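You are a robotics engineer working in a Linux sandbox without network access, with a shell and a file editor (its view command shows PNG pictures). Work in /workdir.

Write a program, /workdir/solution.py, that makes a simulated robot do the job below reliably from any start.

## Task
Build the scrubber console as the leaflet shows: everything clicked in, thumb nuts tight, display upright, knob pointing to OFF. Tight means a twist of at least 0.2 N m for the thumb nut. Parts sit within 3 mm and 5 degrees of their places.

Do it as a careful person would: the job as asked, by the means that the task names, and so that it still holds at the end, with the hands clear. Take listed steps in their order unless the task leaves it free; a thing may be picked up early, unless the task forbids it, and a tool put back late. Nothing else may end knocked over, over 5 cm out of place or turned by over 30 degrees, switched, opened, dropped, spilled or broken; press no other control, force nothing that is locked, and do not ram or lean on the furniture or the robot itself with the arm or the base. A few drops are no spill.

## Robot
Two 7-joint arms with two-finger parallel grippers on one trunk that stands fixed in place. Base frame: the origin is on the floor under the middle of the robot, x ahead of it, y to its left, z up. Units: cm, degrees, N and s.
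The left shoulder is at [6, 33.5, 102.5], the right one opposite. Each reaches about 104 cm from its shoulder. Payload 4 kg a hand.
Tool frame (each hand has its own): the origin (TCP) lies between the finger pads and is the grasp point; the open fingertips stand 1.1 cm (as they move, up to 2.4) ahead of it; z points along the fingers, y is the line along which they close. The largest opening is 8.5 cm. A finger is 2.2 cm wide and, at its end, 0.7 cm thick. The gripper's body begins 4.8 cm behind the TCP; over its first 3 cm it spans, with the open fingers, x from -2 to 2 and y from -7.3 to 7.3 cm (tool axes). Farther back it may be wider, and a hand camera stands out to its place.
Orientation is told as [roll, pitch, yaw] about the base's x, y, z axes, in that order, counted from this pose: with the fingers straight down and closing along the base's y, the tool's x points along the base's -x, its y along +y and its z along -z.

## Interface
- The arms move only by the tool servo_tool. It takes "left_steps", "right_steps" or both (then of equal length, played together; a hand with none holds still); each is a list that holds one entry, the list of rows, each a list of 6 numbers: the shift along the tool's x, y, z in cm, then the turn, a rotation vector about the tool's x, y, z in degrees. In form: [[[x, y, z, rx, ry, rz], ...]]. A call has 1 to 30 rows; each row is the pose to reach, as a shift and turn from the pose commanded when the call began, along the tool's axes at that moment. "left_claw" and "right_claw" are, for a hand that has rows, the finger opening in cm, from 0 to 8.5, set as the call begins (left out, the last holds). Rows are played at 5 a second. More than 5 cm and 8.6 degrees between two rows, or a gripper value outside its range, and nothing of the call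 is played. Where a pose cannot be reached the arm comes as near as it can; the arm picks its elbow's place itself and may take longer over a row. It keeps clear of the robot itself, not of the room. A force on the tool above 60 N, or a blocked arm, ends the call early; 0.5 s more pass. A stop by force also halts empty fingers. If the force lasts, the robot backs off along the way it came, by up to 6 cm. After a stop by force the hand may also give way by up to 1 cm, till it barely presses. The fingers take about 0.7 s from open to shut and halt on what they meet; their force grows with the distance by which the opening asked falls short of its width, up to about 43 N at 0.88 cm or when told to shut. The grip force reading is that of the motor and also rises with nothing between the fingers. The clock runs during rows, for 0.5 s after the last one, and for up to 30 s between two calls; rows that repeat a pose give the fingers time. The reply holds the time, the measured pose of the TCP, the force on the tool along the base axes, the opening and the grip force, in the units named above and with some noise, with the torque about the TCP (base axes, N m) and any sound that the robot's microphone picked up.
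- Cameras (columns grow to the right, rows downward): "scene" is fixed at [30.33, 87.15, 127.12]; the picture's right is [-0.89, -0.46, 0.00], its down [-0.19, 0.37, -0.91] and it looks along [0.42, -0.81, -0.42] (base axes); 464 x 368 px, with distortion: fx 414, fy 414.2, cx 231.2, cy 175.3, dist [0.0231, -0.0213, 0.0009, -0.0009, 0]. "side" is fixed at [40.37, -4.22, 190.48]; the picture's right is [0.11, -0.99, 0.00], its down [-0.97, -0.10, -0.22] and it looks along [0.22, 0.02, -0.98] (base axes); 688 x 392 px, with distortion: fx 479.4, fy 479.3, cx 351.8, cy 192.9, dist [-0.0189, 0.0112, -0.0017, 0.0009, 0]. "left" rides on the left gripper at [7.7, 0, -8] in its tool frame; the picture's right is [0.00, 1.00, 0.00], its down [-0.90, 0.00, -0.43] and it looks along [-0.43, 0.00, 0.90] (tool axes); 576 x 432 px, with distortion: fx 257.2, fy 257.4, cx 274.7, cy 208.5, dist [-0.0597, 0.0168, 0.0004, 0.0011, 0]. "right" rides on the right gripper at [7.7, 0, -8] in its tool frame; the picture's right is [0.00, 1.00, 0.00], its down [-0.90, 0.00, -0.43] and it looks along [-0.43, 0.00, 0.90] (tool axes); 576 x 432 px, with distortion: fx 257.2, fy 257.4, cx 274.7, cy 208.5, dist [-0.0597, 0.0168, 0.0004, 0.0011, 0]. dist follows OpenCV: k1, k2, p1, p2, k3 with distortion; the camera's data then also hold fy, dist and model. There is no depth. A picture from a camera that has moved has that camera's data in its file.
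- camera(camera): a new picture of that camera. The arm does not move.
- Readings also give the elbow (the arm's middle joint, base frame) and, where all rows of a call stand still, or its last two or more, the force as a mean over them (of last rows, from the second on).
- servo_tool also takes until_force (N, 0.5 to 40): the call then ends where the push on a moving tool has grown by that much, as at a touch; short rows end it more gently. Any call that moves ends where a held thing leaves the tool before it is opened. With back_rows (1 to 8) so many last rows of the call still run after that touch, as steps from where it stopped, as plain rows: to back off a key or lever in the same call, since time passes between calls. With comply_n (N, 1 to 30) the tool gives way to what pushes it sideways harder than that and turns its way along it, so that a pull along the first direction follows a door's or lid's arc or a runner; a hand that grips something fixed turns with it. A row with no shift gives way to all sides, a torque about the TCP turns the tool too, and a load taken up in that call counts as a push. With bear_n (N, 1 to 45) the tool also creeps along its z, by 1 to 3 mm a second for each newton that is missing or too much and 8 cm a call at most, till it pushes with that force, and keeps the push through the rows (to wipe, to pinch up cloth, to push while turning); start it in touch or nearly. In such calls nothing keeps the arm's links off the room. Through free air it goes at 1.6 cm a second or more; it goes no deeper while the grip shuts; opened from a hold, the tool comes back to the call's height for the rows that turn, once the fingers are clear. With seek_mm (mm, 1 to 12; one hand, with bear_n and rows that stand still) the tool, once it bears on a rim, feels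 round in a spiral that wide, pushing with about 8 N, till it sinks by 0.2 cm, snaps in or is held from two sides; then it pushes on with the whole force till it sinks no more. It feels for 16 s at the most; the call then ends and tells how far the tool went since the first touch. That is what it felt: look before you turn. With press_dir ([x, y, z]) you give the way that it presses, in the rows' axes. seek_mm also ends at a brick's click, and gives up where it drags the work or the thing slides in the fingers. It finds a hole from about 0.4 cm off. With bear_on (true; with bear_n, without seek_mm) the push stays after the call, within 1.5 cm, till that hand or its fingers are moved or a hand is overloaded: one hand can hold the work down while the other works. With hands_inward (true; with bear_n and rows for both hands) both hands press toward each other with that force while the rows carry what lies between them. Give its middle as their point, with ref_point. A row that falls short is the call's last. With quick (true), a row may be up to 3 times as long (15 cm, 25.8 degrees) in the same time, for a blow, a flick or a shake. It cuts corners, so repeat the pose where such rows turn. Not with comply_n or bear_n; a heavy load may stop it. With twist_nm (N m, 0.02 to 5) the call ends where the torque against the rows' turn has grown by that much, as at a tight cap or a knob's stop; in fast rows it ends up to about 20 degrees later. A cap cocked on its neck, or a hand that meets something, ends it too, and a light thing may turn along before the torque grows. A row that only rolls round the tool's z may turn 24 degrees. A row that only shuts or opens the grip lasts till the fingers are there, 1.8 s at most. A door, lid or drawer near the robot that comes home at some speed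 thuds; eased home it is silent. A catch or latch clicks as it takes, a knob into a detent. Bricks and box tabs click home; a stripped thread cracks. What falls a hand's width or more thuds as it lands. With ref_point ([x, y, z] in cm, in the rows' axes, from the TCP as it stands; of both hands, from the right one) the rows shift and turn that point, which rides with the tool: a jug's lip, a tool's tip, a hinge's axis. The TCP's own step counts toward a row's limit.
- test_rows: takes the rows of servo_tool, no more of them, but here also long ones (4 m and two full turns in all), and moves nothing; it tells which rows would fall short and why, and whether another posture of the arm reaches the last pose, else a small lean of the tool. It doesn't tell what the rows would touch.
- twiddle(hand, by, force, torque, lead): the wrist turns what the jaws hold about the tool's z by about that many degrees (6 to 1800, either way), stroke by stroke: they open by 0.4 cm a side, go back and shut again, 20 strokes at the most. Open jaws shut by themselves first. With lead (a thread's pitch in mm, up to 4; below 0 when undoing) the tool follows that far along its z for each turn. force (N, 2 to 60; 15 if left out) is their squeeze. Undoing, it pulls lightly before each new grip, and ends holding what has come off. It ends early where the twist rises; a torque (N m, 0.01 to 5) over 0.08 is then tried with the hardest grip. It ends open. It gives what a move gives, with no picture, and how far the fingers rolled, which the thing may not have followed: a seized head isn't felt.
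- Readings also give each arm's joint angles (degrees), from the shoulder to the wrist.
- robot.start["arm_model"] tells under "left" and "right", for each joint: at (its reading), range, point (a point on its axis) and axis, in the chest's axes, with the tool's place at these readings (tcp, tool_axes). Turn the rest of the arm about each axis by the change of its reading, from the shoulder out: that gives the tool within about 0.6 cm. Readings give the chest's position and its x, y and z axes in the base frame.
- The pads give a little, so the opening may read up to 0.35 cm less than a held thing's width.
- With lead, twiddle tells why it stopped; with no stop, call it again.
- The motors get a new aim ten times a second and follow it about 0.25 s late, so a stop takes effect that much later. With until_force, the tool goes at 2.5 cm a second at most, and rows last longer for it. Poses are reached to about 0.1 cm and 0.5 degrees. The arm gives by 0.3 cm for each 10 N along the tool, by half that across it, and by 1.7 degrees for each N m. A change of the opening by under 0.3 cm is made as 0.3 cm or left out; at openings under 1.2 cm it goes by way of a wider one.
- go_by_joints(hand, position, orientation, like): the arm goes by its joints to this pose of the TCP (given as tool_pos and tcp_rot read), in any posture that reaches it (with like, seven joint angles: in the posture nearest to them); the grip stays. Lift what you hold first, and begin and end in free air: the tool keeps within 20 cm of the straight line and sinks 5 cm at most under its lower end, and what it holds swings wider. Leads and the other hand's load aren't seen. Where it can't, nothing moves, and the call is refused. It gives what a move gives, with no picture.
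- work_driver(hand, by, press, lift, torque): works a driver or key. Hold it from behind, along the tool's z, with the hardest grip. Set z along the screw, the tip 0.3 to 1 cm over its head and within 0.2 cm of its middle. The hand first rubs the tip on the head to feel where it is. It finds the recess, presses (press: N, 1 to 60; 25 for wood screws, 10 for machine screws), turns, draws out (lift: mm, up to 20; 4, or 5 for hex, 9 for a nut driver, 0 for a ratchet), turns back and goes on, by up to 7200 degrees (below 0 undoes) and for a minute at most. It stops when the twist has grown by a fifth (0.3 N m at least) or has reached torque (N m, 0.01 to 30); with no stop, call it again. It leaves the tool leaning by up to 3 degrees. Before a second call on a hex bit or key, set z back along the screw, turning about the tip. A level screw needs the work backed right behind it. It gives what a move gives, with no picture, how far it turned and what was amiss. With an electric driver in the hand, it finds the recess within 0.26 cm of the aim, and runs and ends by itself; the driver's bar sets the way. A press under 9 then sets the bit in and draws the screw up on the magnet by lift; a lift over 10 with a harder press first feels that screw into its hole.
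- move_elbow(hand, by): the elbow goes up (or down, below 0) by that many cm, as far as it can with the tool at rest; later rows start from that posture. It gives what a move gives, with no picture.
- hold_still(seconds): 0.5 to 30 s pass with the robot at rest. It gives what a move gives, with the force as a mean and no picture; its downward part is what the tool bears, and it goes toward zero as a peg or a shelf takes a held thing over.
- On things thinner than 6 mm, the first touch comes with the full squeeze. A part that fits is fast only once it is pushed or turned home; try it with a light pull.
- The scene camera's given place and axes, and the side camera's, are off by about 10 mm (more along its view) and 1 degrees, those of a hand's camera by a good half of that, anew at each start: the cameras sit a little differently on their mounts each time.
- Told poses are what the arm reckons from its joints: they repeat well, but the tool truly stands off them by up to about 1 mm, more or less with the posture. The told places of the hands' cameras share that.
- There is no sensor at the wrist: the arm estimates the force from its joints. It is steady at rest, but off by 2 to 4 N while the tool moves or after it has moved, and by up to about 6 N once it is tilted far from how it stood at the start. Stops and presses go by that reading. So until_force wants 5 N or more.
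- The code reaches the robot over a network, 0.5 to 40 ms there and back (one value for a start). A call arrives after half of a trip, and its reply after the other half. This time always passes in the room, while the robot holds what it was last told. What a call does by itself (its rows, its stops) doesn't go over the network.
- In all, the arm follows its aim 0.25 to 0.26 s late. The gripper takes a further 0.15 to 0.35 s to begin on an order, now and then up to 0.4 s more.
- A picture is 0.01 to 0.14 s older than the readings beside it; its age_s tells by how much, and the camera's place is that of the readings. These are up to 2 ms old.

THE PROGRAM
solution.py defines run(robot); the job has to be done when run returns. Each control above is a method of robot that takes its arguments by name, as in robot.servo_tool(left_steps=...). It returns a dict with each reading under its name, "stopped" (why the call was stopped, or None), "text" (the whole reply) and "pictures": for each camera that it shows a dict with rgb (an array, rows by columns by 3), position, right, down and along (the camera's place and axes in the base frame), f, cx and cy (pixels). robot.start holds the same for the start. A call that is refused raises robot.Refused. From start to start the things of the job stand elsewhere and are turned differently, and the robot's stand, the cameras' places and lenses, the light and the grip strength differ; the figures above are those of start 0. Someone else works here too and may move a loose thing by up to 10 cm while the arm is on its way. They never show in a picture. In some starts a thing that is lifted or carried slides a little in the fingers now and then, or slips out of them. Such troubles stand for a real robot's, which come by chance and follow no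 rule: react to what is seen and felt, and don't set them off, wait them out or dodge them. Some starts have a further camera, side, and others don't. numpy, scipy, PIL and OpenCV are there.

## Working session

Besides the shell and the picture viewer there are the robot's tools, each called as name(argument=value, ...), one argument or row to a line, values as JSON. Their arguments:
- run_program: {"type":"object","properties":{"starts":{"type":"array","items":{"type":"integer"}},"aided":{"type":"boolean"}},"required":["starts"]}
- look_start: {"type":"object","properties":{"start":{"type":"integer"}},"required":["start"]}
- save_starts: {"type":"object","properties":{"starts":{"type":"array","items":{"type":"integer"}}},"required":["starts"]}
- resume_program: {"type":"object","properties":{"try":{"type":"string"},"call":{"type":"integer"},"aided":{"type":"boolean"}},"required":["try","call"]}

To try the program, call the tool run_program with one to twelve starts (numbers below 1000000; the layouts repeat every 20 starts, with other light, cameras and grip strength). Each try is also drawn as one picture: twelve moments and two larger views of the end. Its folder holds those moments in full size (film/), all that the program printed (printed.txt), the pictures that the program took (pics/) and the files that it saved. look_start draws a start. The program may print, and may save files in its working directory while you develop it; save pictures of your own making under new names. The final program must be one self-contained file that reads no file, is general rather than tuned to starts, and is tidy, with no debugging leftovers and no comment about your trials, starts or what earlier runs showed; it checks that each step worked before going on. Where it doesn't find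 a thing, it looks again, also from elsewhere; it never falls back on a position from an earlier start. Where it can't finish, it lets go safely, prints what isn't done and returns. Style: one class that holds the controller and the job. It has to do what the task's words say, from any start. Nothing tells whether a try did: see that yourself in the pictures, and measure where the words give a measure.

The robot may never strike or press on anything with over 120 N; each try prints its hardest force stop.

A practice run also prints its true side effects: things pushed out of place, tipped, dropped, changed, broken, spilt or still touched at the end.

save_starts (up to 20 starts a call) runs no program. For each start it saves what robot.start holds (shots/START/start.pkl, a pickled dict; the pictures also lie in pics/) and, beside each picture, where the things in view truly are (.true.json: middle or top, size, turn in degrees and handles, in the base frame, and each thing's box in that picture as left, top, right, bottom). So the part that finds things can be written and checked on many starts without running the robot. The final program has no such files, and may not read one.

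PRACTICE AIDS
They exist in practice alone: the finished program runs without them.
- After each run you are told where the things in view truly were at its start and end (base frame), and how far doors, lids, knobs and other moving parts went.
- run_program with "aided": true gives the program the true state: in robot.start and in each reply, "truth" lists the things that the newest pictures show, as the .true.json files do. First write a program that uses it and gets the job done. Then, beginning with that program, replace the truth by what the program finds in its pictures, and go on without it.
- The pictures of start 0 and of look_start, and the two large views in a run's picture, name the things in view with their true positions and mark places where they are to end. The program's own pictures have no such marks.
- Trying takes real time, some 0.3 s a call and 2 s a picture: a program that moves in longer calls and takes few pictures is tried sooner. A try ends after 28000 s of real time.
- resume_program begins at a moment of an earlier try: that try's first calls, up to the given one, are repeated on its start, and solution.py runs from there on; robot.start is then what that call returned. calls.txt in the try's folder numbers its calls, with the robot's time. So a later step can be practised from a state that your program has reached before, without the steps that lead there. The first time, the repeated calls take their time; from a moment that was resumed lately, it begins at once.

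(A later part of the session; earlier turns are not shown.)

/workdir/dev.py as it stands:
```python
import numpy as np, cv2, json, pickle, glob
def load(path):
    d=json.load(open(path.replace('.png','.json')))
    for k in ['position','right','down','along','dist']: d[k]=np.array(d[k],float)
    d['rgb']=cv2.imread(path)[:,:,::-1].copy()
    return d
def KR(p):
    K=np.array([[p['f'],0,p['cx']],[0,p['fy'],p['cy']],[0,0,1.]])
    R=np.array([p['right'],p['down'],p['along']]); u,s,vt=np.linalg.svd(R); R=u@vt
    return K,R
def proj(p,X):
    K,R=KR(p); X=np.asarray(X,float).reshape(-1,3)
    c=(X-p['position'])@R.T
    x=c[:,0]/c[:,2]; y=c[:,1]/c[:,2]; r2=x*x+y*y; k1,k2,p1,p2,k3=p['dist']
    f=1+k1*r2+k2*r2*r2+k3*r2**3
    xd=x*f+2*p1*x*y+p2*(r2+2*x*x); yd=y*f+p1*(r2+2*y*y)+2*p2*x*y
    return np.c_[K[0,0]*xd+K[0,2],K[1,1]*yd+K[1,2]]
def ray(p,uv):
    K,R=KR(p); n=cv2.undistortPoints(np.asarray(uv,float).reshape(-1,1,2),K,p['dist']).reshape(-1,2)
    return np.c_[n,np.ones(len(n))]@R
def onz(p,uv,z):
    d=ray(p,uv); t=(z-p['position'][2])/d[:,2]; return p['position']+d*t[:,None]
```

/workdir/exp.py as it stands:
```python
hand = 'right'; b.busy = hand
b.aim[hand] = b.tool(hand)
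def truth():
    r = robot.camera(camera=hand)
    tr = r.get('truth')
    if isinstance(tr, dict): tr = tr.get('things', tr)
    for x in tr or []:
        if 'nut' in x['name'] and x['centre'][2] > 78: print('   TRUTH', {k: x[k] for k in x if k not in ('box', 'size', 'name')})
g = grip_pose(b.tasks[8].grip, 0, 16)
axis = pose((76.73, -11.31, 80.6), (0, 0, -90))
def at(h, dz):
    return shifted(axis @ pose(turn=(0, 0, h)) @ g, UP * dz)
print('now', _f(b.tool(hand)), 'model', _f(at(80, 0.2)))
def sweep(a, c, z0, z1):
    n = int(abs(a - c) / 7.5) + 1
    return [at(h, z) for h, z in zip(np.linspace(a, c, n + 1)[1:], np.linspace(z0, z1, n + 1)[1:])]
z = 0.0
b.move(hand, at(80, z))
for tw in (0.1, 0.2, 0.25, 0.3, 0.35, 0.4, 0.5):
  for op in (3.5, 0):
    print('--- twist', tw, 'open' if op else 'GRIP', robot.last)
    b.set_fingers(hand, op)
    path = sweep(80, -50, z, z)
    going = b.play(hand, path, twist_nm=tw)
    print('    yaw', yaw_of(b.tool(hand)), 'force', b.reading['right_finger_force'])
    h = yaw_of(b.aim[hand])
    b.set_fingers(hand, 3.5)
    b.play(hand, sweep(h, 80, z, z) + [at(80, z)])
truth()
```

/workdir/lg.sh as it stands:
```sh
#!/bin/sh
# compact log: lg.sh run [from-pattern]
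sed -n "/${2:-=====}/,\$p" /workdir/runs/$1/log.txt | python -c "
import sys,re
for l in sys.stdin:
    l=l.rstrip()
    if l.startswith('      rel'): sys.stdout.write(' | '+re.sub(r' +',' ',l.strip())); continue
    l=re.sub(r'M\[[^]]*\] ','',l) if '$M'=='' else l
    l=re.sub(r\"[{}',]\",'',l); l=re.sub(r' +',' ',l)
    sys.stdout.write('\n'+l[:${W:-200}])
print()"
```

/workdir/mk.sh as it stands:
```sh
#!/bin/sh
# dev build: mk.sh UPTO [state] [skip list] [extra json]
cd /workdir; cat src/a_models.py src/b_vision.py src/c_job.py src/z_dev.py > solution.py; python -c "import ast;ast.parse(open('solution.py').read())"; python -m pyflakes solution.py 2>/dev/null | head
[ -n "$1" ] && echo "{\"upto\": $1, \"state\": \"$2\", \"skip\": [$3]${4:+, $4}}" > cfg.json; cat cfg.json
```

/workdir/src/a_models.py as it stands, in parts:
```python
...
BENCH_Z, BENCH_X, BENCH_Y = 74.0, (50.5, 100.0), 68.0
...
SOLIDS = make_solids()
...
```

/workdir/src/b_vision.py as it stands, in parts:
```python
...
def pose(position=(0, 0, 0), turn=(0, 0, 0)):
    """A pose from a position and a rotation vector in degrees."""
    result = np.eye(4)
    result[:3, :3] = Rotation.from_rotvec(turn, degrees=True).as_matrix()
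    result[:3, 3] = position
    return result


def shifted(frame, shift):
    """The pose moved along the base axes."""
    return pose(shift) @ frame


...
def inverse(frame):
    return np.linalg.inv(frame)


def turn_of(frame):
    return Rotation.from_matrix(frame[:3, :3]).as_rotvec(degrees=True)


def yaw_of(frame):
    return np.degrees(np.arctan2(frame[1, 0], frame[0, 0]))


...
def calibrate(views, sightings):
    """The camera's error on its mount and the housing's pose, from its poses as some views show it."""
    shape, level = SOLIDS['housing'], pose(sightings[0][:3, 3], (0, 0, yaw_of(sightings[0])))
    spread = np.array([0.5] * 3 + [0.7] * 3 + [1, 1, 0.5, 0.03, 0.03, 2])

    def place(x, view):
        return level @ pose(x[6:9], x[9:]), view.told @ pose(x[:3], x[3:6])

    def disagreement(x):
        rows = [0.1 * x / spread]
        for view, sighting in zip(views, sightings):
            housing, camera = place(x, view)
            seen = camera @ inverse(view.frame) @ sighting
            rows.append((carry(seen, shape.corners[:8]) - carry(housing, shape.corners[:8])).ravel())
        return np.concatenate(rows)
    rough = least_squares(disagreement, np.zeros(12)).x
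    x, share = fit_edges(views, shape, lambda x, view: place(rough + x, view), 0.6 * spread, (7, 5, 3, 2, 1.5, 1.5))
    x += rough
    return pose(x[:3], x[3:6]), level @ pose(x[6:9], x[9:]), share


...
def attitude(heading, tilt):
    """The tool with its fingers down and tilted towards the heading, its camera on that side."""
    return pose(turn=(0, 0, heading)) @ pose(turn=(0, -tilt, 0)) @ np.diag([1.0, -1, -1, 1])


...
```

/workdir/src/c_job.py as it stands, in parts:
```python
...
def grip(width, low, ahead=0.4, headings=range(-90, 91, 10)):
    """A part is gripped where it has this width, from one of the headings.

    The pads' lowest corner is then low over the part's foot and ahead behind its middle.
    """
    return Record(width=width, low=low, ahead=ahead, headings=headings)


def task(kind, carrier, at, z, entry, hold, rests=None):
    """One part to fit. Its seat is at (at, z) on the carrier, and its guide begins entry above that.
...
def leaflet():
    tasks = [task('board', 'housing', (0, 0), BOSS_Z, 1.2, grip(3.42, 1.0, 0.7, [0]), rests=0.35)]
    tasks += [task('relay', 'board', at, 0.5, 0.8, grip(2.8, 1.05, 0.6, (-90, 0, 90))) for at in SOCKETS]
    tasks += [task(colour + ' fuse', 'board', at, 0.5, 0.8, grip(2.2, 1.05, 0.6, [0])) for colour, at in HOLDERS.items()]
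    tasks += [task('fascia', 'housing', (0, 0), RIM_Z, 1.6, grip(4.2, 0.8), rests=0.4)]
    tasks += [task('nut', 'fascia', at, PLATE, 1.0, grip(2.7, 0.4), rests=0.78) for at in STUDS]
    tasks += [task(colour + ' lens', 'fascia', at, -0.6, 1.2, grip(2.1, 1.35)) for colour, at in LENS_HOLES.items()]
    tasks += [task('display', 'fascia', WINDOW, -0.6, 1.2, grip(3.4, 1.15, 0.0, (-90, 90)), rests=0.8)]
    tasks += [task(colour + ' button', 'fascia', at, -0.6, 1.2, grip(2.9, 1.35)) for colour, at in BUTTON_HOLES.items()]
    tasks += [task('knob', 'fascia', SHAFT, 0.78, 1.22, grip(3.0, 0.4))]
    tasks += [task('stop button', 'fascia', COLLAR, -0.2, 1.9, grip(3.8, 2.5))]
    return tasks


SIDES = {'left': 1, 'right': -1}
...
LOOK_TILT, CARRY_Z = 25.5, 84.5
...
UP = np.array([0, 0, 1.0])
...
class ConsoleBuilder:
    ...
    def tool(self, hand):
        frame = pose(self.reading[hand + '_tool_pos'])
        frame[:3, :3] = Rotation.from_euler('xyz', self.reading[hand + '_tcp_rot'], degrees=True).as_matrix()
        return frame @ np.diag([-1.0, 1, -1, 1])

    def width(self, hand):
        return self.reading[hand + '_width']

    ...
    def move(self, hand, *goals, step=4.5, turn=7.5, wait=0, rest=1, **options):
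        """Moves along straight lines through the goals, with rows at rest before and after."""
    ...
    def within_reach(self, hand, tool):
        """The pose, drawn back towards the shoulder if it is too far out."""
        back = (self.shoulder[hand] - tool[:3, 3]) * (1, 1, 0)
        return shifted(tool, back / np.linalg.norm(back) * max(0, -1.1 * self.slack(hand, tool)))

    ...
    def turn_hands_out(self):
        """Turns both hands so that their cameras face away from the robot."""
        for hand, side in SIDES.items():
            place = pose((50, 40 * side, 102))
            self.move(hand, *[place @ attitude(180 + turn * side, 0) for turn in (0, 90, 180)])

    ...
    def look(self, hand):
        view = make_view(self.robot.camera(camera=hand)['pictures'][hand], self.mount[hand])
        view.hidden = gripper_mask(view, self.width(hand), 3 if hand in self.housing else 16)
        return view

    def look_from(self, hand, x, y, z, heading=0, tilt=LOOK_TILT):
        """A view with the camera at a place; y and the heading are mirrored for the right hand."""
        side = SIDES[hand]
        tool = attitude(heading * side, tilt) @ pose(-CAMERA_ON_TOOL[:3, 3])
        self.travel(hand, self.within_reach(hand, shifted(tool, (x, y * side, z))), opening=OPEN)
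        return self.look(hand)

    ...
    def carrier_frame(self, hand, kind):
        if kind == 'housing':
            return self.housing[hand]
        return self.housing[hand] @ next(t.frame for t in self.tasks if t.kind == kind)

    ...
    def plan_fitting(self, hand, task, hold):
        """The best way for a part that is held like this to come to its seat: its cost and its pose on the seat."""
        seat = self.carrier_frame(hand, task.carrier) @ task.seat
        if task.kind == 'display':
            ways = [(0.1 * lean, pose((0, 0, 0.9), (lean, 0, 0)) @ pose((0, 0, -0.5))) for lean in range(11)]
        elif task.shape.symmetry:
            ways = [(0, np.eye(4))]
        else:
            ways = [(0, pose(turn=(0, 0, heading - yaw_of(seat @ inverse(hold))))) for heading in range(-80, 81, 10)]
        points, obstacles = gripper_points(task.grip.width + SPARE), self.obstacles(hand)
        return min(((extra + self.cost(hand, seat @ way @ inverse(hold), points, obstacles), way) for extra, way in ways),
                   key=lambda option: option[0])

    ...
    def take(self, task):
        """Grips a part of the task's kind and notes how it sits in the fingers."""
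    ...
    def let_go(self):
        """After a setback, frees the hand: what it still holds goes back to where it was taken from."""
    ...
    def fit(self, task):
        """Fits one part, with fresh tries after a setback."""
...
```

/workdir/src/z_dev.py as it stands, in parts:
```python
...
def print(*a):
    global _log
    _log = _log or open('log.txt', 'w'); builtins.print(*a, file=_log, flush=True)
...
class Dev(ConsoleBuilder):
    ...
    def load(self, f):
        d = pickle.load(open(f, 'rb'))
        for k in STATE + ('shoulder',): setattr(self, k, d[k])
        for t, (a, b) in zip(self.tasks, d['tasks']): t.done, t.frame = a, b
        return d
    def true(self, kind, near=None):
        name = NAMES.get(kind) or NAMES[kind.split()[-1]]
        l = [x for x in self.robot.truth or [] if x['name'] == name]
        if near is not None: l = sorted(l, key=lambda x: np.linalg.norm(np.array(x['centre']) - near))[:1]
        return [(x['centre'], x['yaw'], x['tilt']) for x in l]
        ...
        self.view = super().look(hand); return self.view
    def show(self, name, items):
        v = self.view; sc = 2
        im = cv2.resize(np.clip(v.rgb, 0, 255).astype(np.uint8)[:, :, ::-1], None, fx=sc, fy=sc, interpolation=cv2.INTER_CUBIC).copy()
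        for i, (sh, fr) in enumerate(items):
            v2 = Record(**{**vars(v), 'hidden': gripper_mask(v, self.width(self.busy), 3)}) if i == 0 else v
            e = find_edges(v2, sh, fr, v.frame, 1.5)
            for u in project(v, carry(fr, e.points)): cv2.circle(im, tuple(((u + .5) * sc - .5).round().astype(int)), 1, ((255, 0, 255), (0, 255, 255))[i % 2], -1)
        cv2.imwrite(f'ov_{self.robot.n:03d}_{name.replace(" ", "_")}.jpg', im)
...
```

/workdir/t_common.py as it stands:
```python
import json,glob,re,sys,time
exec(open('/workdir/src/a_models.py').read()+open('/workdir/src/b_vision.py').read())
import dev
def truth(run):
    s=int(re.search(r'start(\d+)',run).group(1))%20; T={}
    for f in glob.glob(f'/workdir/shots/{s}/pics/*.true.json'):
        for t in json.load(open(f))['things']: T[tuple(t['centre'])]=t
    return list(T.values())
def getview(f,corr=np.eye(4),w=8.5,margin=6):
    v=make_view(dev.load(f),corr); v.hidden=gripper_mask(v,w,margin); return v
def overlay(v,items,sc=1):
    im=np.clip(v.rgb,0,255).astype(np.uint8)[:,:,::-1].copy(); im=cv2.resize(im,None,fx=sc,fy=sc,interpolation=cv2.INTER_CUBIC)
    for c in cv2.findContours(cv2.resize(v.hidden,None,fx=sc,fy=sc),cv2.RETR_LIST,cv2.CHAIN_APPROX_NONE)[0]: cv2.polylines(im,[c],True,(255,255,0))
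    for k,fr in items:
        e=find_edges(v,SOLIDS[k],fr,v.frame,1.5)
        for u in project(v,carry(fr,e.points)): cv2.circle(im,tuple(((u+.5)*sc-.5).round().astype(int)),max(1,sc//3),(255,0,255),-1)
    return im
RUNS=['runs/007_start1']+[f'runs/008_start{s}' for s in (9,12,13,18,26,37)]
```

```bash
cd /workdir && for s in 2 3 4 5 6 8 11 16; do echo "--- $s"; W=170 ./lg.sh 023_start$s '===== display' | awk '/===== white/{exit} {print}' | grep -E 'sight|rel|until|snap' | sed -E 's/ w[0-9.]+//' | cut -c1-175 | tail -n +3 | head -7; done 2>/dev/null
```

```text
--- 2
 #258 414.7 l 5r -> [80.43 0.16 85.16] F[-1.7 2.1 -0.4] | rel [0.06 0.15 2. ] [ 9.97 -0.25 0.31]
sight display mid [80.93 -0.18 82.42] yaw -90.0 lean 10.0 moved [-0.02 0.05 0.01] share 0.90 true [([80.9 -0.2 82.4] -90.0 10)] seat off [-0.06 -0.07 0.02]
 #260 415.9 l 3r -> [80.44 0.16 85.16] F[-1.7 2.1 -0.4] | rel [0.01 0.16 1.99] [ 9.97 -0.19 0.34]
 #261 419.4 l 14r until_force: 6 -> [80.39 0.18 83.86] F[-2.9 1.5 -0.2] [stopped in row 14 : force] | rel [-0.01 0.1 0.69] [ 9.9 -0.08 0.27]
 #262 420.7 l 4r -> [80.39 0.21 83.82] F[-1.5 3.0 5.4] | rel [-0.04 0.08 0.65] [ 9.58 -0.06 0.04]
 #263 421.8 l 3r -> [80.38 0.24 83.66] F[-0.5 2.6 6.0] | rel [-0.09 0.07 0.49] [ 9.53 0.24 -0.04]
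 #264 422.9 l 3r -> [80.35 0.24 83.65] F[0.1 3.7 8.5] | rel [-0.1 0.07 0.48] [10.03 0.28 -0. ]
--- 3
 #257 424.1 l 5r -> [80.43 0.84 85.04] F[-0.3 -0.1 1.4] | rel [-0.01 0.08 2.01] [ 8.89 0.08 -0.14]
sight display mid [80.87 0.13 82.38] yaw -89.9 lean 8.9 moved [-0. -0.02 -0. ] share 0.98 true [([80.8 0.1 82.4] -90.0 9)] seat off [-0.04 0.11 0.02]
 #259 425.3 l 3r -> [80.43 0.83 85.05] F[-0.4 -0.1 1.5] | rel [0.02 0.07 2.02] [ 8.9 0.03 -0.12]
 #260 428.7 l 14r until_force: 6 -> [80.49 0.85 83.53] F[-0.5 1.6 6.0] | rel [0.02 0.11 0.5 ] [ 8.71 -0.25 -0.13]
 #261 429.8 l 3r -> [80.48 0.84 83.52] F[1.1 1.3 7.3] | rel [0.02 0.12 0.49] [ 8.87 -0.17 -0.11]
 #262 431.0 l 3r -> [80.45 0.88 83.74] F[0.5 1.2 1.3] | rel [-0.02 0.08 0.71] [ 8.81 -0.06 -0.08]
 #266 441.1 l 13r until_force: 6 -> [81.01 -0.01 84.4] F[1.3 1.3 0.6] [stopped in row 13 : force]
--- 4
 #302 468.5 l 5r -> [80.43 0.4 85.15] F[1.6 2.6 0.0] | rel [0.02 0.15 2.1 ] [10.31 0.09 0.34]
sight display mid [81.01 0. 82.36] yaw -89.8 lean 10.3 moved [-0. -0.01 -0.01] share 0.95 true [([80.9 -0.2 82.4] -90.0 10)] seat off [-0. -0.15 0. ]
 #304 469.7 l 3r -> [80.43 0.39 85.15] F[1.6 2.5 0.0] | rel [0.06 0.14 2.09] [10.33 0.06 0.16]
 #305 472.8 l 14r until_force: 6 -> [80.42 0.47 83.87] F[3.1 1.3 1.8] [stopped in row 13 : force] | rel [-0.03 0.13 0.81] [10.27 0.16 0.1 ]
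 #306 474.1 l 4r -> [80.39 0.55 83.87] F[4.1 1.6 7.5] | rel [-0.09 0.02 0.79] [ 9.16 -0.1 0.17]
 #307 475.0 l 2r -> [80.39 0.46 83.87] F[2.4 2.0 1.9] | rel [-0.01 0.06 0.8 ] [9.67 0.04 0.11]
 #311 484.9 l 13r until_force: 6 -> [81.12 0.14 84.37] F[0.4 -0.3 1.5] [stopped in row 13 : force]
--- 5
 #286 458.6 r 5r -> [80.28 -0.56 85.07] F[0.5 0.1 -1.1] | rel [-0.02 0.1 2.06] [10. -0.26 -0.02]
sight display mid [80.74 -0.09 82.44] yaw -90.0 lean 10.0 moved [ 0. -0.03 -0.01] share 0.96 true [([80.7 0.0 82.4] -90.0 10)] seat off [-0.14 -0.05 0.05]
 #288 459.8 r 3r -> [80.28 -0.56 85.06] F[0.5 -0.2 -1.1] | rel [-0.01 0.08 2.04] [10.01 -0.35 0.02]
 #289 462.8 r 14r until_force: 6 -> [80.32 -0.58 83.75] F[1.5 1.7 -1.3] [stopped in row 12 : force] | rel [0.01 0.12 0.73] [10.01 -0.35 0.02]
 #290 464.1 r 4r -> [80.31 -0.64 83.73] F[1.1 0.7 3.4] | rel [0.02 0.07 0.71] [9.5 0.39 0.05]
 #291 465.4 r 4r -> [80.3 -0.63 83.55] F[1.0 1.5 8.1] | rel [0.05 0.09 0.53] [ 9.9 -0.17 -0.04]
 #292 466.5 r 3r -> [80.28 -0.64 83.71] F[-0.2 -2.1 5.1] | rel [0.02 0.06 0.69] [9.82 0.43 0.01]
--- 6
 #287 450.7 l 5r -> [80.43 0.74 84.95] F[-0.6 -0.6 1.6] | rel [-0.03 0.11 2.04] [ 8.75 -0.07 -0.07]
sight display mid [80.82 0.08 82.28] yaw -89.6 lean 8.8 moved [-0.01 -0. -0.01] share 0.94 true [([80.9 0.0 82.3] -90.0 9)] seat off [-0.11 0.03 0.02]
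 #289 451.9 l 3r -> [80.43 0.73 84.95] F[-0.5 -0.4 1.8] | rel [-0.03 0.12 2.02] [ 8.77 -0.1 -0.04]
 #290 455.2 l 14r until_force: 6 -> [80.45 0.79 83.78] F[-1.0 0.5 3.5] [stopped in row 14 : force] | rel [-0.09 0.13 0.85] [ 8.69 -0.1 -0.11]
 #291 456.5 l 4r -> [80.38 0.82 83.79] F[2.5 -2.2 4.0] | rel [-0.14 0.07 0.86] [ 8.88 0.18 -0.1 ]
 #292 457.8 l 4r -> [80.42 0.82 83.61] F[3.4 -2.4 8.1] | rel [-0.13 0.1 0.68] [ 8.71 0.11 -0.02]
 #293 458.9 l 3r -> [80.37 0.72 83.8] F[-0.2 0.6 5.2] | rel [-0.04 0.07 0.87] [ 9.03 0.16 -0.07]
--- 8
 #267 427.3 l 5r -> [80.4 0.61 84.95] F[1.6 1.9 0.1] | rel [0. 0.09 2.02] [ 9.17 -0.05 -0.02]
sight display mid [80.84 -0.02 82.36] yaw -90.2 lean 9.2 moved [-0.01 -0.01 -0.01] share 0.94 true [([80.8 -0.1 82.4] -90.0 9)] seat off [-0.06 -0.01 0.03]
 #269 428.5 l 3r -> [80.39 0.62 84.92] F[1.5 2.0 0.0] | rel [0.01 0.07 1.99] [ 9.17 -0.11 -0.02]
 #270 431.8 l 14r until_force: 6 -> [80.43 0.63 83.48] F[0.5 1.6 4.9] | rel [0.02 0.11 0.55] [ 9.07 -0.31 -0.07]
 #271 433.0 l 3r -> [80.43 0.62 83.45] F[1.3 1.5 7.5] | rel [0.01 0.1 0.52] [ 8.94 -0.08 -0.02]
 #272 434.1 l 3r -> [80.4 0.72 83.67] F[1.7 1.9 4.7] | rel [-0.09 0.05 0.73] [ 8.71 -0.05 -0.01]
 #276 444.1 l 13r until_force: 6 -> [81.02 -0.01 84.32] F[-0.6 1.1 0.2] [stopped in row 13 : force]
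--- 11
 #257 419.2 l 5r -> [80.45 0.52 85.01] F[0.6 -0.9 0.9] | rel [-0.01 0.08 2.02] [9.24 0.26 0.13]
sight display mid [80.92 -0.07 82.42] yaw -89.8 lean 9.3 moved [0.01 0.03 0.01] share 0.93 true [([80.9 -0.1 82.4] -90.0 9)] seat off [-0.01 -0.06 0.02]
 #259 420.5 l 3r -> [80.44 0.51 85.0] F[0.6 -0.8 0.9] | rel [-0. 0.07 2.01] [9.27 0.23 0.05]
 #260 423.9 l 14r until_force: 6 -> [80.48 0.54 83.73] F[1.8 -1.3 2.5] [stopped in row 14 : force] | rel [-0.01 0.09 0.75] [ 9.08 -0.06 -0.05]
 #261 425.2 l 4r -> [80.47 0.6 83.73] F[2.6 -1.6 6.8] | rel [-0.08 0.06 0.74] [ 8.78 0.07 -0.12]
 #262 426.1 l 2r -> [80.48 0.6 83.72] F[3.4 -1.5 8.6] | rel [-0.08 0.07 0.73] [ 8.69 -0.01 0.03]
 #263 427.3 l 3r -> [80.44 0.57 83.74] F[2.6 -0.7 4.0] | rel [-0.06 0.04 0.75] [ 8.96 0.25 -0.1 ]
--- 16
 #270 437.1 l 5r -> [80.34 0.3 84.88] F[0.4 0.8 -0.1] | rel [0.05 0.1 1.98] [10.13 0.06 0.22]
sight display mid [80.81 -0.13 82.31] yaw -90.0 lean 10.1 moved [ 0.01 0.02 -0. ] share 0.94 true [([80.8 -0.2 82.3] -90.0 10)] seat off [-0.12 -0.1 0.03]
 #272 438.3 l 3r -> [80.33 0.29 84.87] F[0.3 0.7 0.0] | rel [0.04 0.08 1.96] [10.09 0.02 0.04]
 #273 441.9 l 14r until_force: 6 -> [80.36 0.39 83.68] F[1.0 2.0 4.7] [stopped in row 14 : force] | rel [-0.04 0.1 0.77] [ 9.91 -0.16 -0.06]
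 #274 443.0 l 3r -> [80.37 0.28 83.6] F[1.6 1.7 4.7] | rel [0.04 0.1 0.69] [ 9.79 0.25 -0.11]
 #275 444.1 l 3r -> [80.34 0.32 83.53] F[2.9 1.1 7.3] | rel [0.01 0.08 0.62] [10.01 0.03 -0.02]
 #276 445.2 l 2r -> [80.33 0.31 83.69] F[0.7 1.6 3.5] | rel [0.03 0.08 0.79] [10.16 -0.08 0.11]
```

```bash
cd /workdir && python -c "
import pickle,numpy as np
np.set_printoptions(suppress=True,precision=0,linewidth=200)
for s in range(20):
    d=pickle.load(open(f'shots/{s}/start.pkl','rb'))
    print(s,np.array(d['left_tool_pos']),np.array(d['left_joint angles']),np.array(d['right_tool_pos']),np.array(d['right_joint angles']))
print(d['arm_model']['left']['range'],d['arm_model']['right']['range'])
"; sed -n 1,12p runs/023_start2/calls.txt | cut -c1-300; grep -h -o "joints allow.*" -r runs/023_start2/log.txt | head -3
```

```text
0 [ 44.  15. 108.] [  3.  17. -31.  82.   9.  83. 145.] [ 47. -27. 108.] [-38.  31. -76.  82.  30.  90. 143.]
1 [ 51.  18. 102.] [-11.  32. -48.  79.  23.  80. 142.] [ 42. -20. 110.] [-29.  22. -72.  85.  20.  88. 138.]
2 [ 51.  18. 103.] [  1.  26. -27.  78.  12.  79. 152.] [ 47. -27. 103.] [-36.  32. -72.  89.  31.  81. 142.]
3 [ 42.  19. 107.] [ -3.  13. -31.  89.   7.  80. 151.] [ 42. -18. 109.] [-11.  16. -46.  85.  12.  84. 145.]
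4 [ 51.  18. 100.] [ -6.  31. -40.  82.  20.  75. 145.] [ 41. -21. 110.] [-35.  20. -74.  87.  19.  88. 141.]
5 [ 43.  18. 107.] [  3.  14. -25.  87.   6.  81. 151.] [ 50. -21. 101.] [-19.  32. -56.  84.  26.  78. 142.]
6 [ 52.  15. 102.] [ -1.  32. -40.  75.  20.  80. 142.] [ 48. -26. 103.] [-35.  33. -72.  89.  31.  82. 141.]
7 [ 51.  20. 100.] [ -8.  28. -38.  84.  18.  74. 148.] [ 49. -23. 101.] [-25.  33. -62.  87.  29.  78. 140.]
8 [ 44.  14. 105.] [ -4.  21. -43.  86.  15.  78. 140.] [ 42. -19. 110.] [-16.  16. -50.  84.  12.  86. 146.]
9 [ 49.  23. 103.] [ -7.  22. -28.  85.  11.  75. 157.] [ 42. -19. 110.] [-16.  16. -50.  84.  12.  86. 146.]
10 [ 45.   9. 108.] [ 18.  22. -22.  74.   8.  86. 142.] [ 46. -28. 101.] [-41.  40. -84.  93.  40.  84. 134.]
11 [ 44.  13. 108.] [  7.  18. -29.  80.   9.  84. 144.] [ 47. -27. 105.] [-39.  36. -81.  87.  35.  87. 138.]
12 [ 43.  16. 108.] [ -3.  16. -36.  84.  10.  83. 146.] [ 53. -33. 101.] [-36.  39. -67.  81.  36.  82. 150.]
13 [ 44.  13. 109.] [  7.  19. -30.  79.   9.  85. 144.] [ 50. -22. 101.] [-20.  31. -55.  85.  25.  77. 143.]
14 [ 43.  17. 106.] [  3.  14. -27.  89.   6.  79. 150.] [ 49. -23. 105.] [-23.  30. -61.  80.  26.  84. 143.]
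15 [ 51.  19. 104.] [ -8.  29. -43.  77.  19.  82. 146.] [ 29. -59. 108.] [ -52.    5.   -4.   95.    0.   80. -132.]
16 [ 51.  20. 100.] [-10.  29. -42.  85.  20.  73. 146.] [ 47. -27. 105.] [-36.  33. -76.  85.  32.  86. 140.]
17 [ 51.  17. 101.] [-10.  33. -49.  80.  25.  78. 140.] [ 48. -26. 103.] [-35.  33. -72.  88.  31.  82. 141.]
18 [ 51.  18. 100.] [ -7.  31. -41.  82.  20.  75. 144.] [ 42. -19. 107.] [-16.  16. -49.  89.  12.  81. 146.]
19 [ 44.  12. 109.] [  7.  20. -31.  77.  10.  86. 143.] [ 49. -23. 103.] [-26.  32. -64.  84.  29.  82. 141.]
[[-175.0, 175.0], [-126.0, 126.0], [-175.0, 175.0], [2.0, 145.0], [-175.0, 175.0], [-117.0, 117.0], [-175.0, 175.0]] [[-175.0, 175.0], [-126.0, 126.0], [-175.0, 175.0], [2.0, 145.0], [-175.0, 175.0], [-117.0, 117.0], [-175.0, 175.0]]
1 5.9 s servo_tool
2 7.2 s servo_tool
3 12.5 s servo_tool
4 13.8 s servo_tool
5 17.3 s servo_tool
6 17.3 s camera
7 21.0 s servo_tool
8 21.1 s camera
9 24.2 s servo_tool
10 24.2 s camera
11 26.9 s servo_tool
12 26.9 s camera
```

```bash
cd /workdir && python -c "
import pickle,numpy as np
np.set_printoptions(suppress=True,precision=1,linewidth=200)
for s in (0,15):
    d=pickle.load(open(f'shots/{s}/start.pkl','rb'))
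    print(s,d['right_tcp_rot'],d['left_tcp_rot'],d['right_elbow'],d['left_elbow'], d['chest position'])
    print({k:np.array(v) for k,v in d['arm_model']['right'].items()})
"; ls runs/023_start2 | head -30; head -c 1500 runs/023_start2/pics/006_left.json 2>/dev/null; ls runs/023_start2/pics | head -20
```

```text
0 [0.1, -0.1, 0.0] [0.0, -0.1, -0.1] [22.2, -46.7, 138.8] [18.33, 32.9, 142.69] [-0.02, -0.01, 102.47]
{'at': array([-37.5,  31.1, -76.4,  82.3,  30.1,  89.6, 143.1]), 'range': array([[-175.,  175.],
       [-126.,  126.],
       [-175.,  175.],
       [   2.,  145.],
       [-175.,  175.],
       [-117.,  117.],
       [-175.,  175.]]), 'point': array([[  6. , -33. , -12.8],
       [  5.7, -33.4,   0. ],
       [ 13.9, -40.5,  18. ],
       [ 22.2, -46.7,  36.4],
       [ 38.5, -33.8,  36.6],
       [ 47. , -27.4,  36.5],
       [ 47. , -27.3,  19.8]]), 'axis': array([[ 0. ,  0. ,  1. ],
       [ 0.6,  0.8,  0. ],
       [-0.4,  0.3, -0.9],
       [-0.5,  0.7,  0.5],
       [-0.8, -0.6,  0. ],
       [-0.6,  0.8,  0. ],
       [-0. , -0. ,  1. ]]), 'slides': array([False, False, False, False, False, False, False]), 'tcp': array([ 47. , -27.3,   5.6]), 'tool_axes': array([[-1., -0., -0.],
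       [-0.,  1.,  0.],
       [ 0.,  0., -1.]])}
15 [0.0, 0.0, 0.0] [-0.1, 0.0, 0.0] [7.91, -36.41, 144.4] [25.49, 36.6, 139.59] [-0.01, 0.0, 102.46]
{'at': array([ -52. ,    5.3,   -3.7,   95.1,    0.3,   79.7, -131.7]), 'range': array([[-175.,  175.],
       [-126.,  126.],
       [-175.,  175.],
       [   2.,  145.],
       [-175.,  175.],
       [-117.,  117.],
       [-175.,  175.]]), 'point': array([[  6. , -33. , -12.8],
       [  5.6, -33.3,   0. ],
       [  6.3, -35.2,  20.9],
       [  7.9, -36.4,  41.9],
       [ 22.1, -51.2,  38.2],
       [ 29. , -59. ,  36.2],
       [ 29. , -59. ,  19.5]]), 'axis': array([[ 0. ,  0. ,  1. ],
       [ 0.8,  0.6,  0. ],
       [-0.1,  0.1, -1. ],
       [ 0.7,  0.7,  0. ],
       [-0.7,  0.7,  0.2],
       [ 0.7,  0.7,  0. ],
       [ 0. , -0. ,  1. ]]), 'slides': array([False, False, False, False, False, False, False]), 'tcp': array([ 29. , -59. ,   5.3]), 'tool_axes': array([[-1.,  0.,  0.],
       [ 0.,  1.,  0.],
       [-0.,  0., -1.]])}
calls.txt
film
film.png
log.txt
ov_042_board.jpg
ov_044_board.jpg
ov_063_relay.jpg
ov_065_relay.jpg
ov_083_relay.jpg
ov_085_relay.jpg
ov_103_yellow_fuse.jpg
ov_105_yellow_fuse.jpg
ov_122_red_fuse.jpg
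ov_124_red_fuse.jpg
ov_141_green_fuse.jpg
ov_143_green_fuse.jpg
ov_163_fascia.jpg
ov_165_fascia.jpg
ov_184_nut.jpg
ov_186_nut.jpg
ov_201_nut.jpg
ov_203_nut.jpg
ov_218_purple_lens.jpg
ov_220_purple_lens.jpg
ov_237_orange_lens.jpg
ov_239_orange_lens.jpg
ov_257_display.jpg
ov_259_display.jpg
ov_285_white_button.jpg
ov_287_white_button.jpg
000_left.json
000_left.png
000_right.json
000_right.png
000_scene.json
000_scene.png
000_side.json
000_side.png
008_left.json
008_left.png
011_left.json
011_left.png
013_left.json
013_left.png
016_left.json
016_left.png
018_left.json
018_left.png
021_left.json
021_left.png
```

View /workdir/shots/15/pics/000_scene.png

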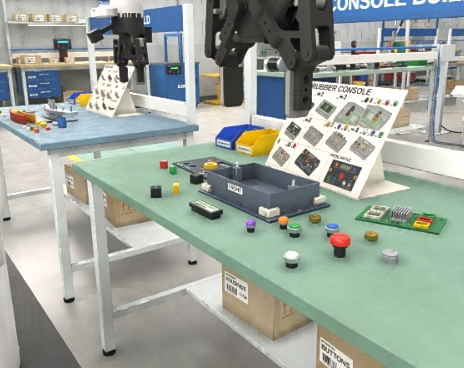

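```bash
cd /workdir && python -c "
import pickle,glob,re,numpy as np
exec(open('t_common.py').read())
np.set_printoptions(suppress=True,precision=2,linewidth=200)
for r in sorted(glob.glob('runs/023_*')):
    fs=sorted(glob.glob(r+'/state_*.pkl'),key=lambda f:int(re.findall(r'\d+',f)[-1]))
    if not fs: continue
    d=pickle.load(open(fs[0],'rb'))
    print(r,*[f'{d[\"housing\"][h][:3,3]} {yaw_of(d[\"housing\"][h]):.1f} m{d[\"mount\"][h][:3,3]}{turn_of(d[\"mount\"][h])}' for h in ('left','right')])
"; grep -h "check " runs/023_start*/log.txt | head -30
```

```text
runs/023_start10 [75.86  0.11 73.85] -89.5 m[-0.21  0.86 -0.44][-0.21  0.55 -0.05] [75.93  0.08 73.99] -90.2 m[-0.24 -0.18 -0.66][0.16 0.65 0.62]
runs/023_start11 [76.02 -0.   74.08] -90.1 m[ 0.16 -0.06  0.38][-0.33 -0.26 -0.11] [75.99  0.1  74.05] -89.9 m[ 0.86 -0.16  0.33][-0.28 -0.33 -0.88]
runs/023_start14 [76.05 -0.06 74.06] -90.3 m[-0.1   0.01  0.86][-0.42 -0.19  0.73] [75.96 -0.05 74.  ] -90.0 m[ 0.13  0.55 -0.43][-0.15 -0.4  -0.88]
runs/023_start16 [76.01  0.   74.03] -90.1 m[ 0.59 -0.24 -0.58][-0.15  0.28 -0.23] [76.05 -0.04 74.01] -90.0 m[ 0.28  0.18 -0.83][-0.8   0.2   0.28]
runs/023_start2 [76.01 -0.07 74.12] -90.4 m[-0.51  0.11  0.23][0.15 0.01 0.03] [75.98 -0.11 74.09] -90.3 m[-0.52  0.14 -0.53][ 0.08  0.19 -0.15]
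runs/023_start3 [76.    0.04 74.07] -90.1 m[ 0.04  0.12 -1.24][-0.37  0.01  0.31] [76.01 -0.03 74.13] -89.8 m[-0.18 -0.09  0.61][ 0.66  0.02 -0.04]
runs/023_start4 [76.06  0.21 73.98] -90.1 m[ 0.06  0.27 -0.65][ 0.04  0.28 -0.35] [76.04  0.11 74.07] -89.8 m[-0.51 -0.18  0.37][-0.4  -0.25  0.02]
runs/023_start5 [76.09  0.05 74.13] -90.1 m[-0.36  0.25  0.53][-0.26 -0.18  0.11] [75.98 -0.06 74.05] -90.0 m[-0.13  0.38  0.81][-0.83  0.43 -0.08]
runs/023_start6 [75.97  0.01 73.95] -89.9 m[-0.01  0.87 -0.35][ 0.46 -0.25  0.28] [75.98  0.01 74.21] -89.6 m[-0.02  0.45 -1.31][ 0.33 -0.02 -0.2 ]
runs/023_start7 [75.94 -0.01 73.89] -89.9 m[-0.23  0.43 -0.41][0.33 0.13 0.29] [76.05 -0.06 74.11] -89.9 m[-0.1  -0.79 -0.26][-0.29  0.17 -0.27]
runs/023_start8 [75.98  0.02 74.03] -90.1 m[-0.41 -0.38 -0.06][ 0.25  0.32 -0.08] [76.07 -0.04 74.11] -89.9 m[ 0.29 -0.03 -0.78][ 0.18 -0.57 -0.57]
check [-0.01 -0.05 -0.21] [-0.49  0.06  0.44] 0.8969849246231156
check [ 0.03 -0.05 -0.17] [-0.79 -0.09  0.1 ] 0.8730964467005076
check [0.03 0.06 0.05] [ 0.   -0.17  0.06] 0.9126436781609195
check [-0.02 -0.05 -0.15] [-0.75 -0.08  0.06] 0.8905852417302799
check [-0.01 -0.   -0.21] [-0.59 -0.23  0.11] 0.8956743002544529
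check [-0.03 -0.01  0.07] [-0.11 -0.11 -0.05] 0.9651972157772621
check [ 0.07 -0.01 -0.2 ] [-0.14 -0.1   0.02] 0.8869346733668342
check [ 0.06 -0.05  0.09] [ 0.06 -0.05  0.02] 0.9307875894988067
check [-0.01  0.06 -0.21] [-0.48  0.02  0.09] 0.8693467336683417
check [-0.03 -0.06  0.03] [0.18 0.07 0.13] 0.9834905660377359
check [-0.03  0.07 -0.19] [-0.83  0.06  0.06] 0.8844221105527639
check [-0.08  0.01  0.05] [0.27 0.02 0.04] 0.9369158878504673
check [-0.02 -0.04 -0.19] [-0.38  0.02  0.01] 0.8919597989949749
check [ 0.01 -0.04  0.1 ] [-0.08 -0.12  0.13] 0.9485981308411215
check [-0.05  0.03 -0.18] [-0.77 -0.14  0.19] 0.8698979591836735
check [-0.09 -0.05  0.06] [-0.03  0.03 -0.02] 0.9433962264150944
check [-0.01 -0.08 -0.16] [-0.55  0.07  0.22] 0.8969849246231156
check [-0.05 -0.06  0.05] [-0.26 -0.17 -0.02] 0.9626168224299065
check [-0.02  0.03 -0.15] [-0.64 -0.15  0.06] 0.8807106598984772
check [-0.01  0.01  0.05] [ 0.05 -0.04 -0.13] 0.9559164733178654
```

```bash
cd /workdir && python - <<'E'
import re
p='src/b_vision.py'; s=open(p).read()
s=s.replace("""    shape, level = SOLIDS['housing'], pose(sightings[0][:3, 3], (0, 0, yaw_of(sightings[0])))
    spread = np.array([0.5] * 3 + [0.7] * 3 + [1, 1, 0.5, 0.03, 0.03, 2])""","""    shape, level = SOLIDS['housing'], pose((*sightings[0][:2, 3], BENCH_Z + 0.07), (0, 0, yaw_of(sightings[0])))
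    spread = np.array([0.5] * 3 + [0.7] * 3 + [1, 1, 0.02, 0.03, 0.03, 2])""")
open(p,'w').write(s)
p='src/c_job.py'; s=open(p).read()
s=s.replace("""        for hand, side in SIDES.items():
            place = pose((50, 40 * side, 102))
            self.move(hand, *[place @ attitude(180 + turn * side, 0) for turn in (0, 90, 180)])""","""        for hand, side in SIDES.items():
            way = side * np.sign(self.reading[hand + '_joint angles'][6])
            self.move(hand, *[shifted(attitude(180 + turn * way, 0), (50, 40 * side, 102)) for turn in (60, 180)])""")
s=s.replace("WINDOW, -0.6, 1.2, grip(3.4, 1.15, 0.0, (-90, 90)), rests=0.8)","WINDOW, -0.4, 1.0, grip(3.4, 1.15, 0.0, (-90, 90)), rests=0.78)")
s=s.replace("pose((0, 0, 0.9), (lean, 0, 0)) @ pose((0, 0, -0.5))","pose((0, 0, 0.7), (lean, 0, 0)) @ pose((0, 0, -0.5))")
s=s.replace("grip(4.2, 0.8), rests=0.4)","grip(4.2, 0.72, 0.25), rests=0.4)")
open(p,'w').write(s)
p='src/z_dev.py'; s=open(p).read()
s=s.replace("    def show(self, name, items):","""    def snap(self, hand, **more):
        v = self.view
        pickle.dump(dict(hand=hand, told=v.told, frame=v.frame, lens=v.lens, dist=v.dist, rgb=v.rgb.astype(np.float16), width=self.width(hand), truth=self.robot.truth,
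                         housing=self.housing[hand], frames=[t.frame for t in self.tasks], **more), open(f'snap_{self.robot.n:03d}.pkl', 'wb'))
    def show(self, name, items):""")
open(p,'w').write(s)
E
cat t_cal.py | head -30; python -c "
import json;d=json.load(open('shots/3/pics/000_scene.true.json'));print(d.keys());print(d['things'][0]);print([t['name'] for t in d['things']])"
python - <<'E'
import json,glob,numpy as np
P=[]
for s in range(20):
    for f in glob.glob(f'/workdir/shots/{s}/pics/*.true.json'):
        for t in json.load(open(f))['things']: P.append((t['name'],*t['centre']))
for n in sorted({p[0] for p in P}):
    a=np.array([p[1:] for p in P if p[0]==n]); print(n,a.min(0),a.max(0))
E
```

```text
from t_common import *
import pickle
out={};ims=[]
for r in RUNS:
  for h in ('left','right'):
    t0=time.time()
    fs=sorted(glob.glob(f'{r}/pics/*_{h}.png'))[4:8]
    corr=np.eye(4); V=[]; H=None; sh=SOLIDS['housing']
    for f in fs:
        v=getview(f,corr,margin=20 if H is None else 12); bg=misfit(v,'bench')
        if H is None:
            c=[match(v,sh,[pose([*p[:2],BENCH_Z],(0,0,y)) for y in range(-135,-44,3)],bg,4) for p in patches(v,sh,bg,BENCH_Z+5)]
            m=max((a for a in c if a),key=lambda a:a.area); H=m.frame
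            H,s=refine(v,sh,H,(1,1,.5,.1,.1,2),(8,5,3,2))
            print(len(c),round(m.area),round(m.fit,2),round(m.clear,2),round(m.seen,2),H[:3,3].round(2),round(s,2),end=' | ')
        else:
            m=match(v,sh,[H],bg,2.5); G,s=refine(v,sh,m.frame,(1,1,.5,.5,.5,1),(8,5,3,2))
            print(round(s,2),end=' ')
            H0=H
        V.append(v)
        v.found=H if len(V)==1 else G
    # initial guess from per-view poses
    from scipy.optimize import least_squares
    C=sh.corners[:8]; np.set_printoptions(suppress=True)
    def res(x):
        return np.concatenate([(carry(v.told@pose(x[:3],x[3:6])@inverse(v.frame)@v.found,C)-carry(H@pose(x[6:9],x[9:]),C)).ravel() for v in V]+[x/np.array([.5]*3+[.7]*3+[1,1,.5,.03,.03,2])*.1])
    x=least_squares(res,np.zeros(12)).x
    corr,H,s=calibrate(V,H@pose(x[6:9],x[9:]),pose(x[:3],x[3:6]))
    print(r[5:],h,corr[:3,3].round(2),turn_of(corr).round(2),H[:3,3].round(3),yaw_of(H).round(2),round(lean_of(H),2),round(s,2),round(time.time()-t0,1))
    out[r,h]=(corr,H)
dict_keys(['time_s', 'things'])
{'name': 'relay board', 'centre': [82.8, -29.7, 75.2], 'size': [17.6, 10.0, 2.5], 'yaw': -79.0, 'tilt': 0, 'foot_top_z': [74.0, 76.5], 'box': [205, 125, 240, 145]}
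['relay board', 'console fascia', 'plug-in relay', 'plug-in relay', 'cartridge fuse', 'cartridge fuse', 'cartridge fuse', 'thumb nut', 'thumb nut', 'push button', 'push button', 'push button', 'signal lens', 'signal lens', 'stop button', 'hour display']
cartridge fuse [53.2 16.  75.2] [71.  44.5 75.2]
console fascia [72.9 31.1 75. ] [87.2 36.4 75. ]
hour display [55.7 -3.2 75. ] [61.1  3.4 75. ]
plug-in relay [54.   8.2 75.3] [70.6 26.7 75.3]
push button [ 53.4 -44.7  75.2] [ 73.9 -14.6  75.2]
relay board [ 79.2 -34.6  75.2] [ 91.3 -27.2  75.2]
signal lens [ 52.7 -22.3  75.3] [71.2 -1.1 75.3]
stop button [ 65.4 -43.7  76. ] [ 81.4 -29.5  76. ]
thumb nut [ 54.8 -34.4  74.7] [ 77.5 -18.5  74.7]
```

```bash
cd /workdir && cat > exp.py <<'E'
start = int(os.getcwd().split('start')[-1]); rng = np.random.default_rng(start)
def drop(task, share):
    print('=====', task.kind)
    try:
        hand = b.take(task)
    except Setback as e:
        print('take failed', e); b.let_go(); return
    b.look(hand); b.snap(hand, what='grip', kind=task.kind, hold=b.held.hold, tool=b.tool(hand))
    way = b.plan_fitting(hand, task, b.held.hold)[1]
    goal = b.carrier_frame(hand, task.carrier) @ task.seat @ way @ inverse(b.held.hold)
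    hang = inverse(b.held.hold)[2, 3]
    a, c = [b.within_reach(hand, shifted(e, UP * (CARRY_Z + hang - e[2, 3]))) for e in (b.aim[hand], goal)]
    ch = inverse(a) @ c
    at = lambda s: a @ pose(ch[:3, 3] * s, turn_of(ch) * s)
    try:
        b.move(hand, shifted(b.aim[hand], UP * 1.5), step=0.5, rest=0)
        b.move(hand, a, at(share), rest=0)
    except Setback as e:
        print('LOST', e)
    src = b.held.part.frame; w = b.held.width; b.held = None
    p0 = (b.tool(hand) @ inverse(inverse(b.tool(hand))) )[:3, 3] if 0 else b.tool(hand)[:3, 3]
    b.move(hand, c, opening=w + 1, rest=3)
    robot.camera(camera='scene'); tr = b.true(task.kind)
    b.look_from(hand, np.clip(p0[0] + 2, 56, 78), p0[1] * SIDES[hand], 102); b.snap(hand, what='far', kind=task.kind, p0=p0); tr += b.true(task.kind)
    old = [q.frame[:2, 3] for q in b.loose if q.kind == task.kind] if task.kind in ('relay', 'nut') else [q.frame[:2, 3] for q in b.loose if q.kind.split()[-1] == task.kind.split()[-1] and q.kind != 'stop button' or q.kind == task.kind]
    old += seen
    tr = [t for t in tr if all(np.linalg.norm(np.array(t[0][:2]) - o) > 0.9 for o in old)]
    print('DROP', task.kind, 'from', src[:3, 3], 'at', p0, '->', tr[:1])
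    if tr:
        x, y, z = tr[0][0]; seen.append(np.array([x, y]))
        if z > 70:
            for k, (h, tl, dz, back) in enumerate(((0, 25.5, 17, 0), (-50, 45, 14, 5))):
                if task.shape.radius > 6: dz += 8
                b.look_from(hand, x - back * np.cos(np.radians(h)), (y - back * np.sin(np.radians(h)) * SIDES[hand]) * SIDES[hand], max(z + dz, 97 if abs(y) < 22 and x > 60 else 93), h, tl); b.snap(hand, what='near', kind=task.kind, p0=p0, at=tr[0])
seen = []
T = b.tasks
if start % 2:
    b.fit(T[0])
    for i in (1, 2, 3, 4, 5): drop(T[i], rng.uniform(0, 0.9))
    T[6].frame = T[6].seat
    for i in (7, 9, 11, 12, 13, 15, 16): drop(T[i], rng.uniform(0, 0.2))
    T[6].frame = None
    drop(T[6], rng.uniform(0, 0.6))
else:
    for t in T[:6]: t.frame = None
    b.busy = b.busy or 'right'
    b.fit(T[6])
    for i in range(7, 17): drop(T[i], rng.uniform(0, 0.9))
    for t in T[:1]: t.frame = t.seat
    for i in (1, 3, 4): drop(T[i], rng.uniform(0, 0.2))
    drop(T[0], rng.uniform(0, 0.3))
E
./mk.sh -1 "" "" '"tighten": 0'
```

```text
{"upto": -1, "state": "", "skip": [], "tighten": 0}
```

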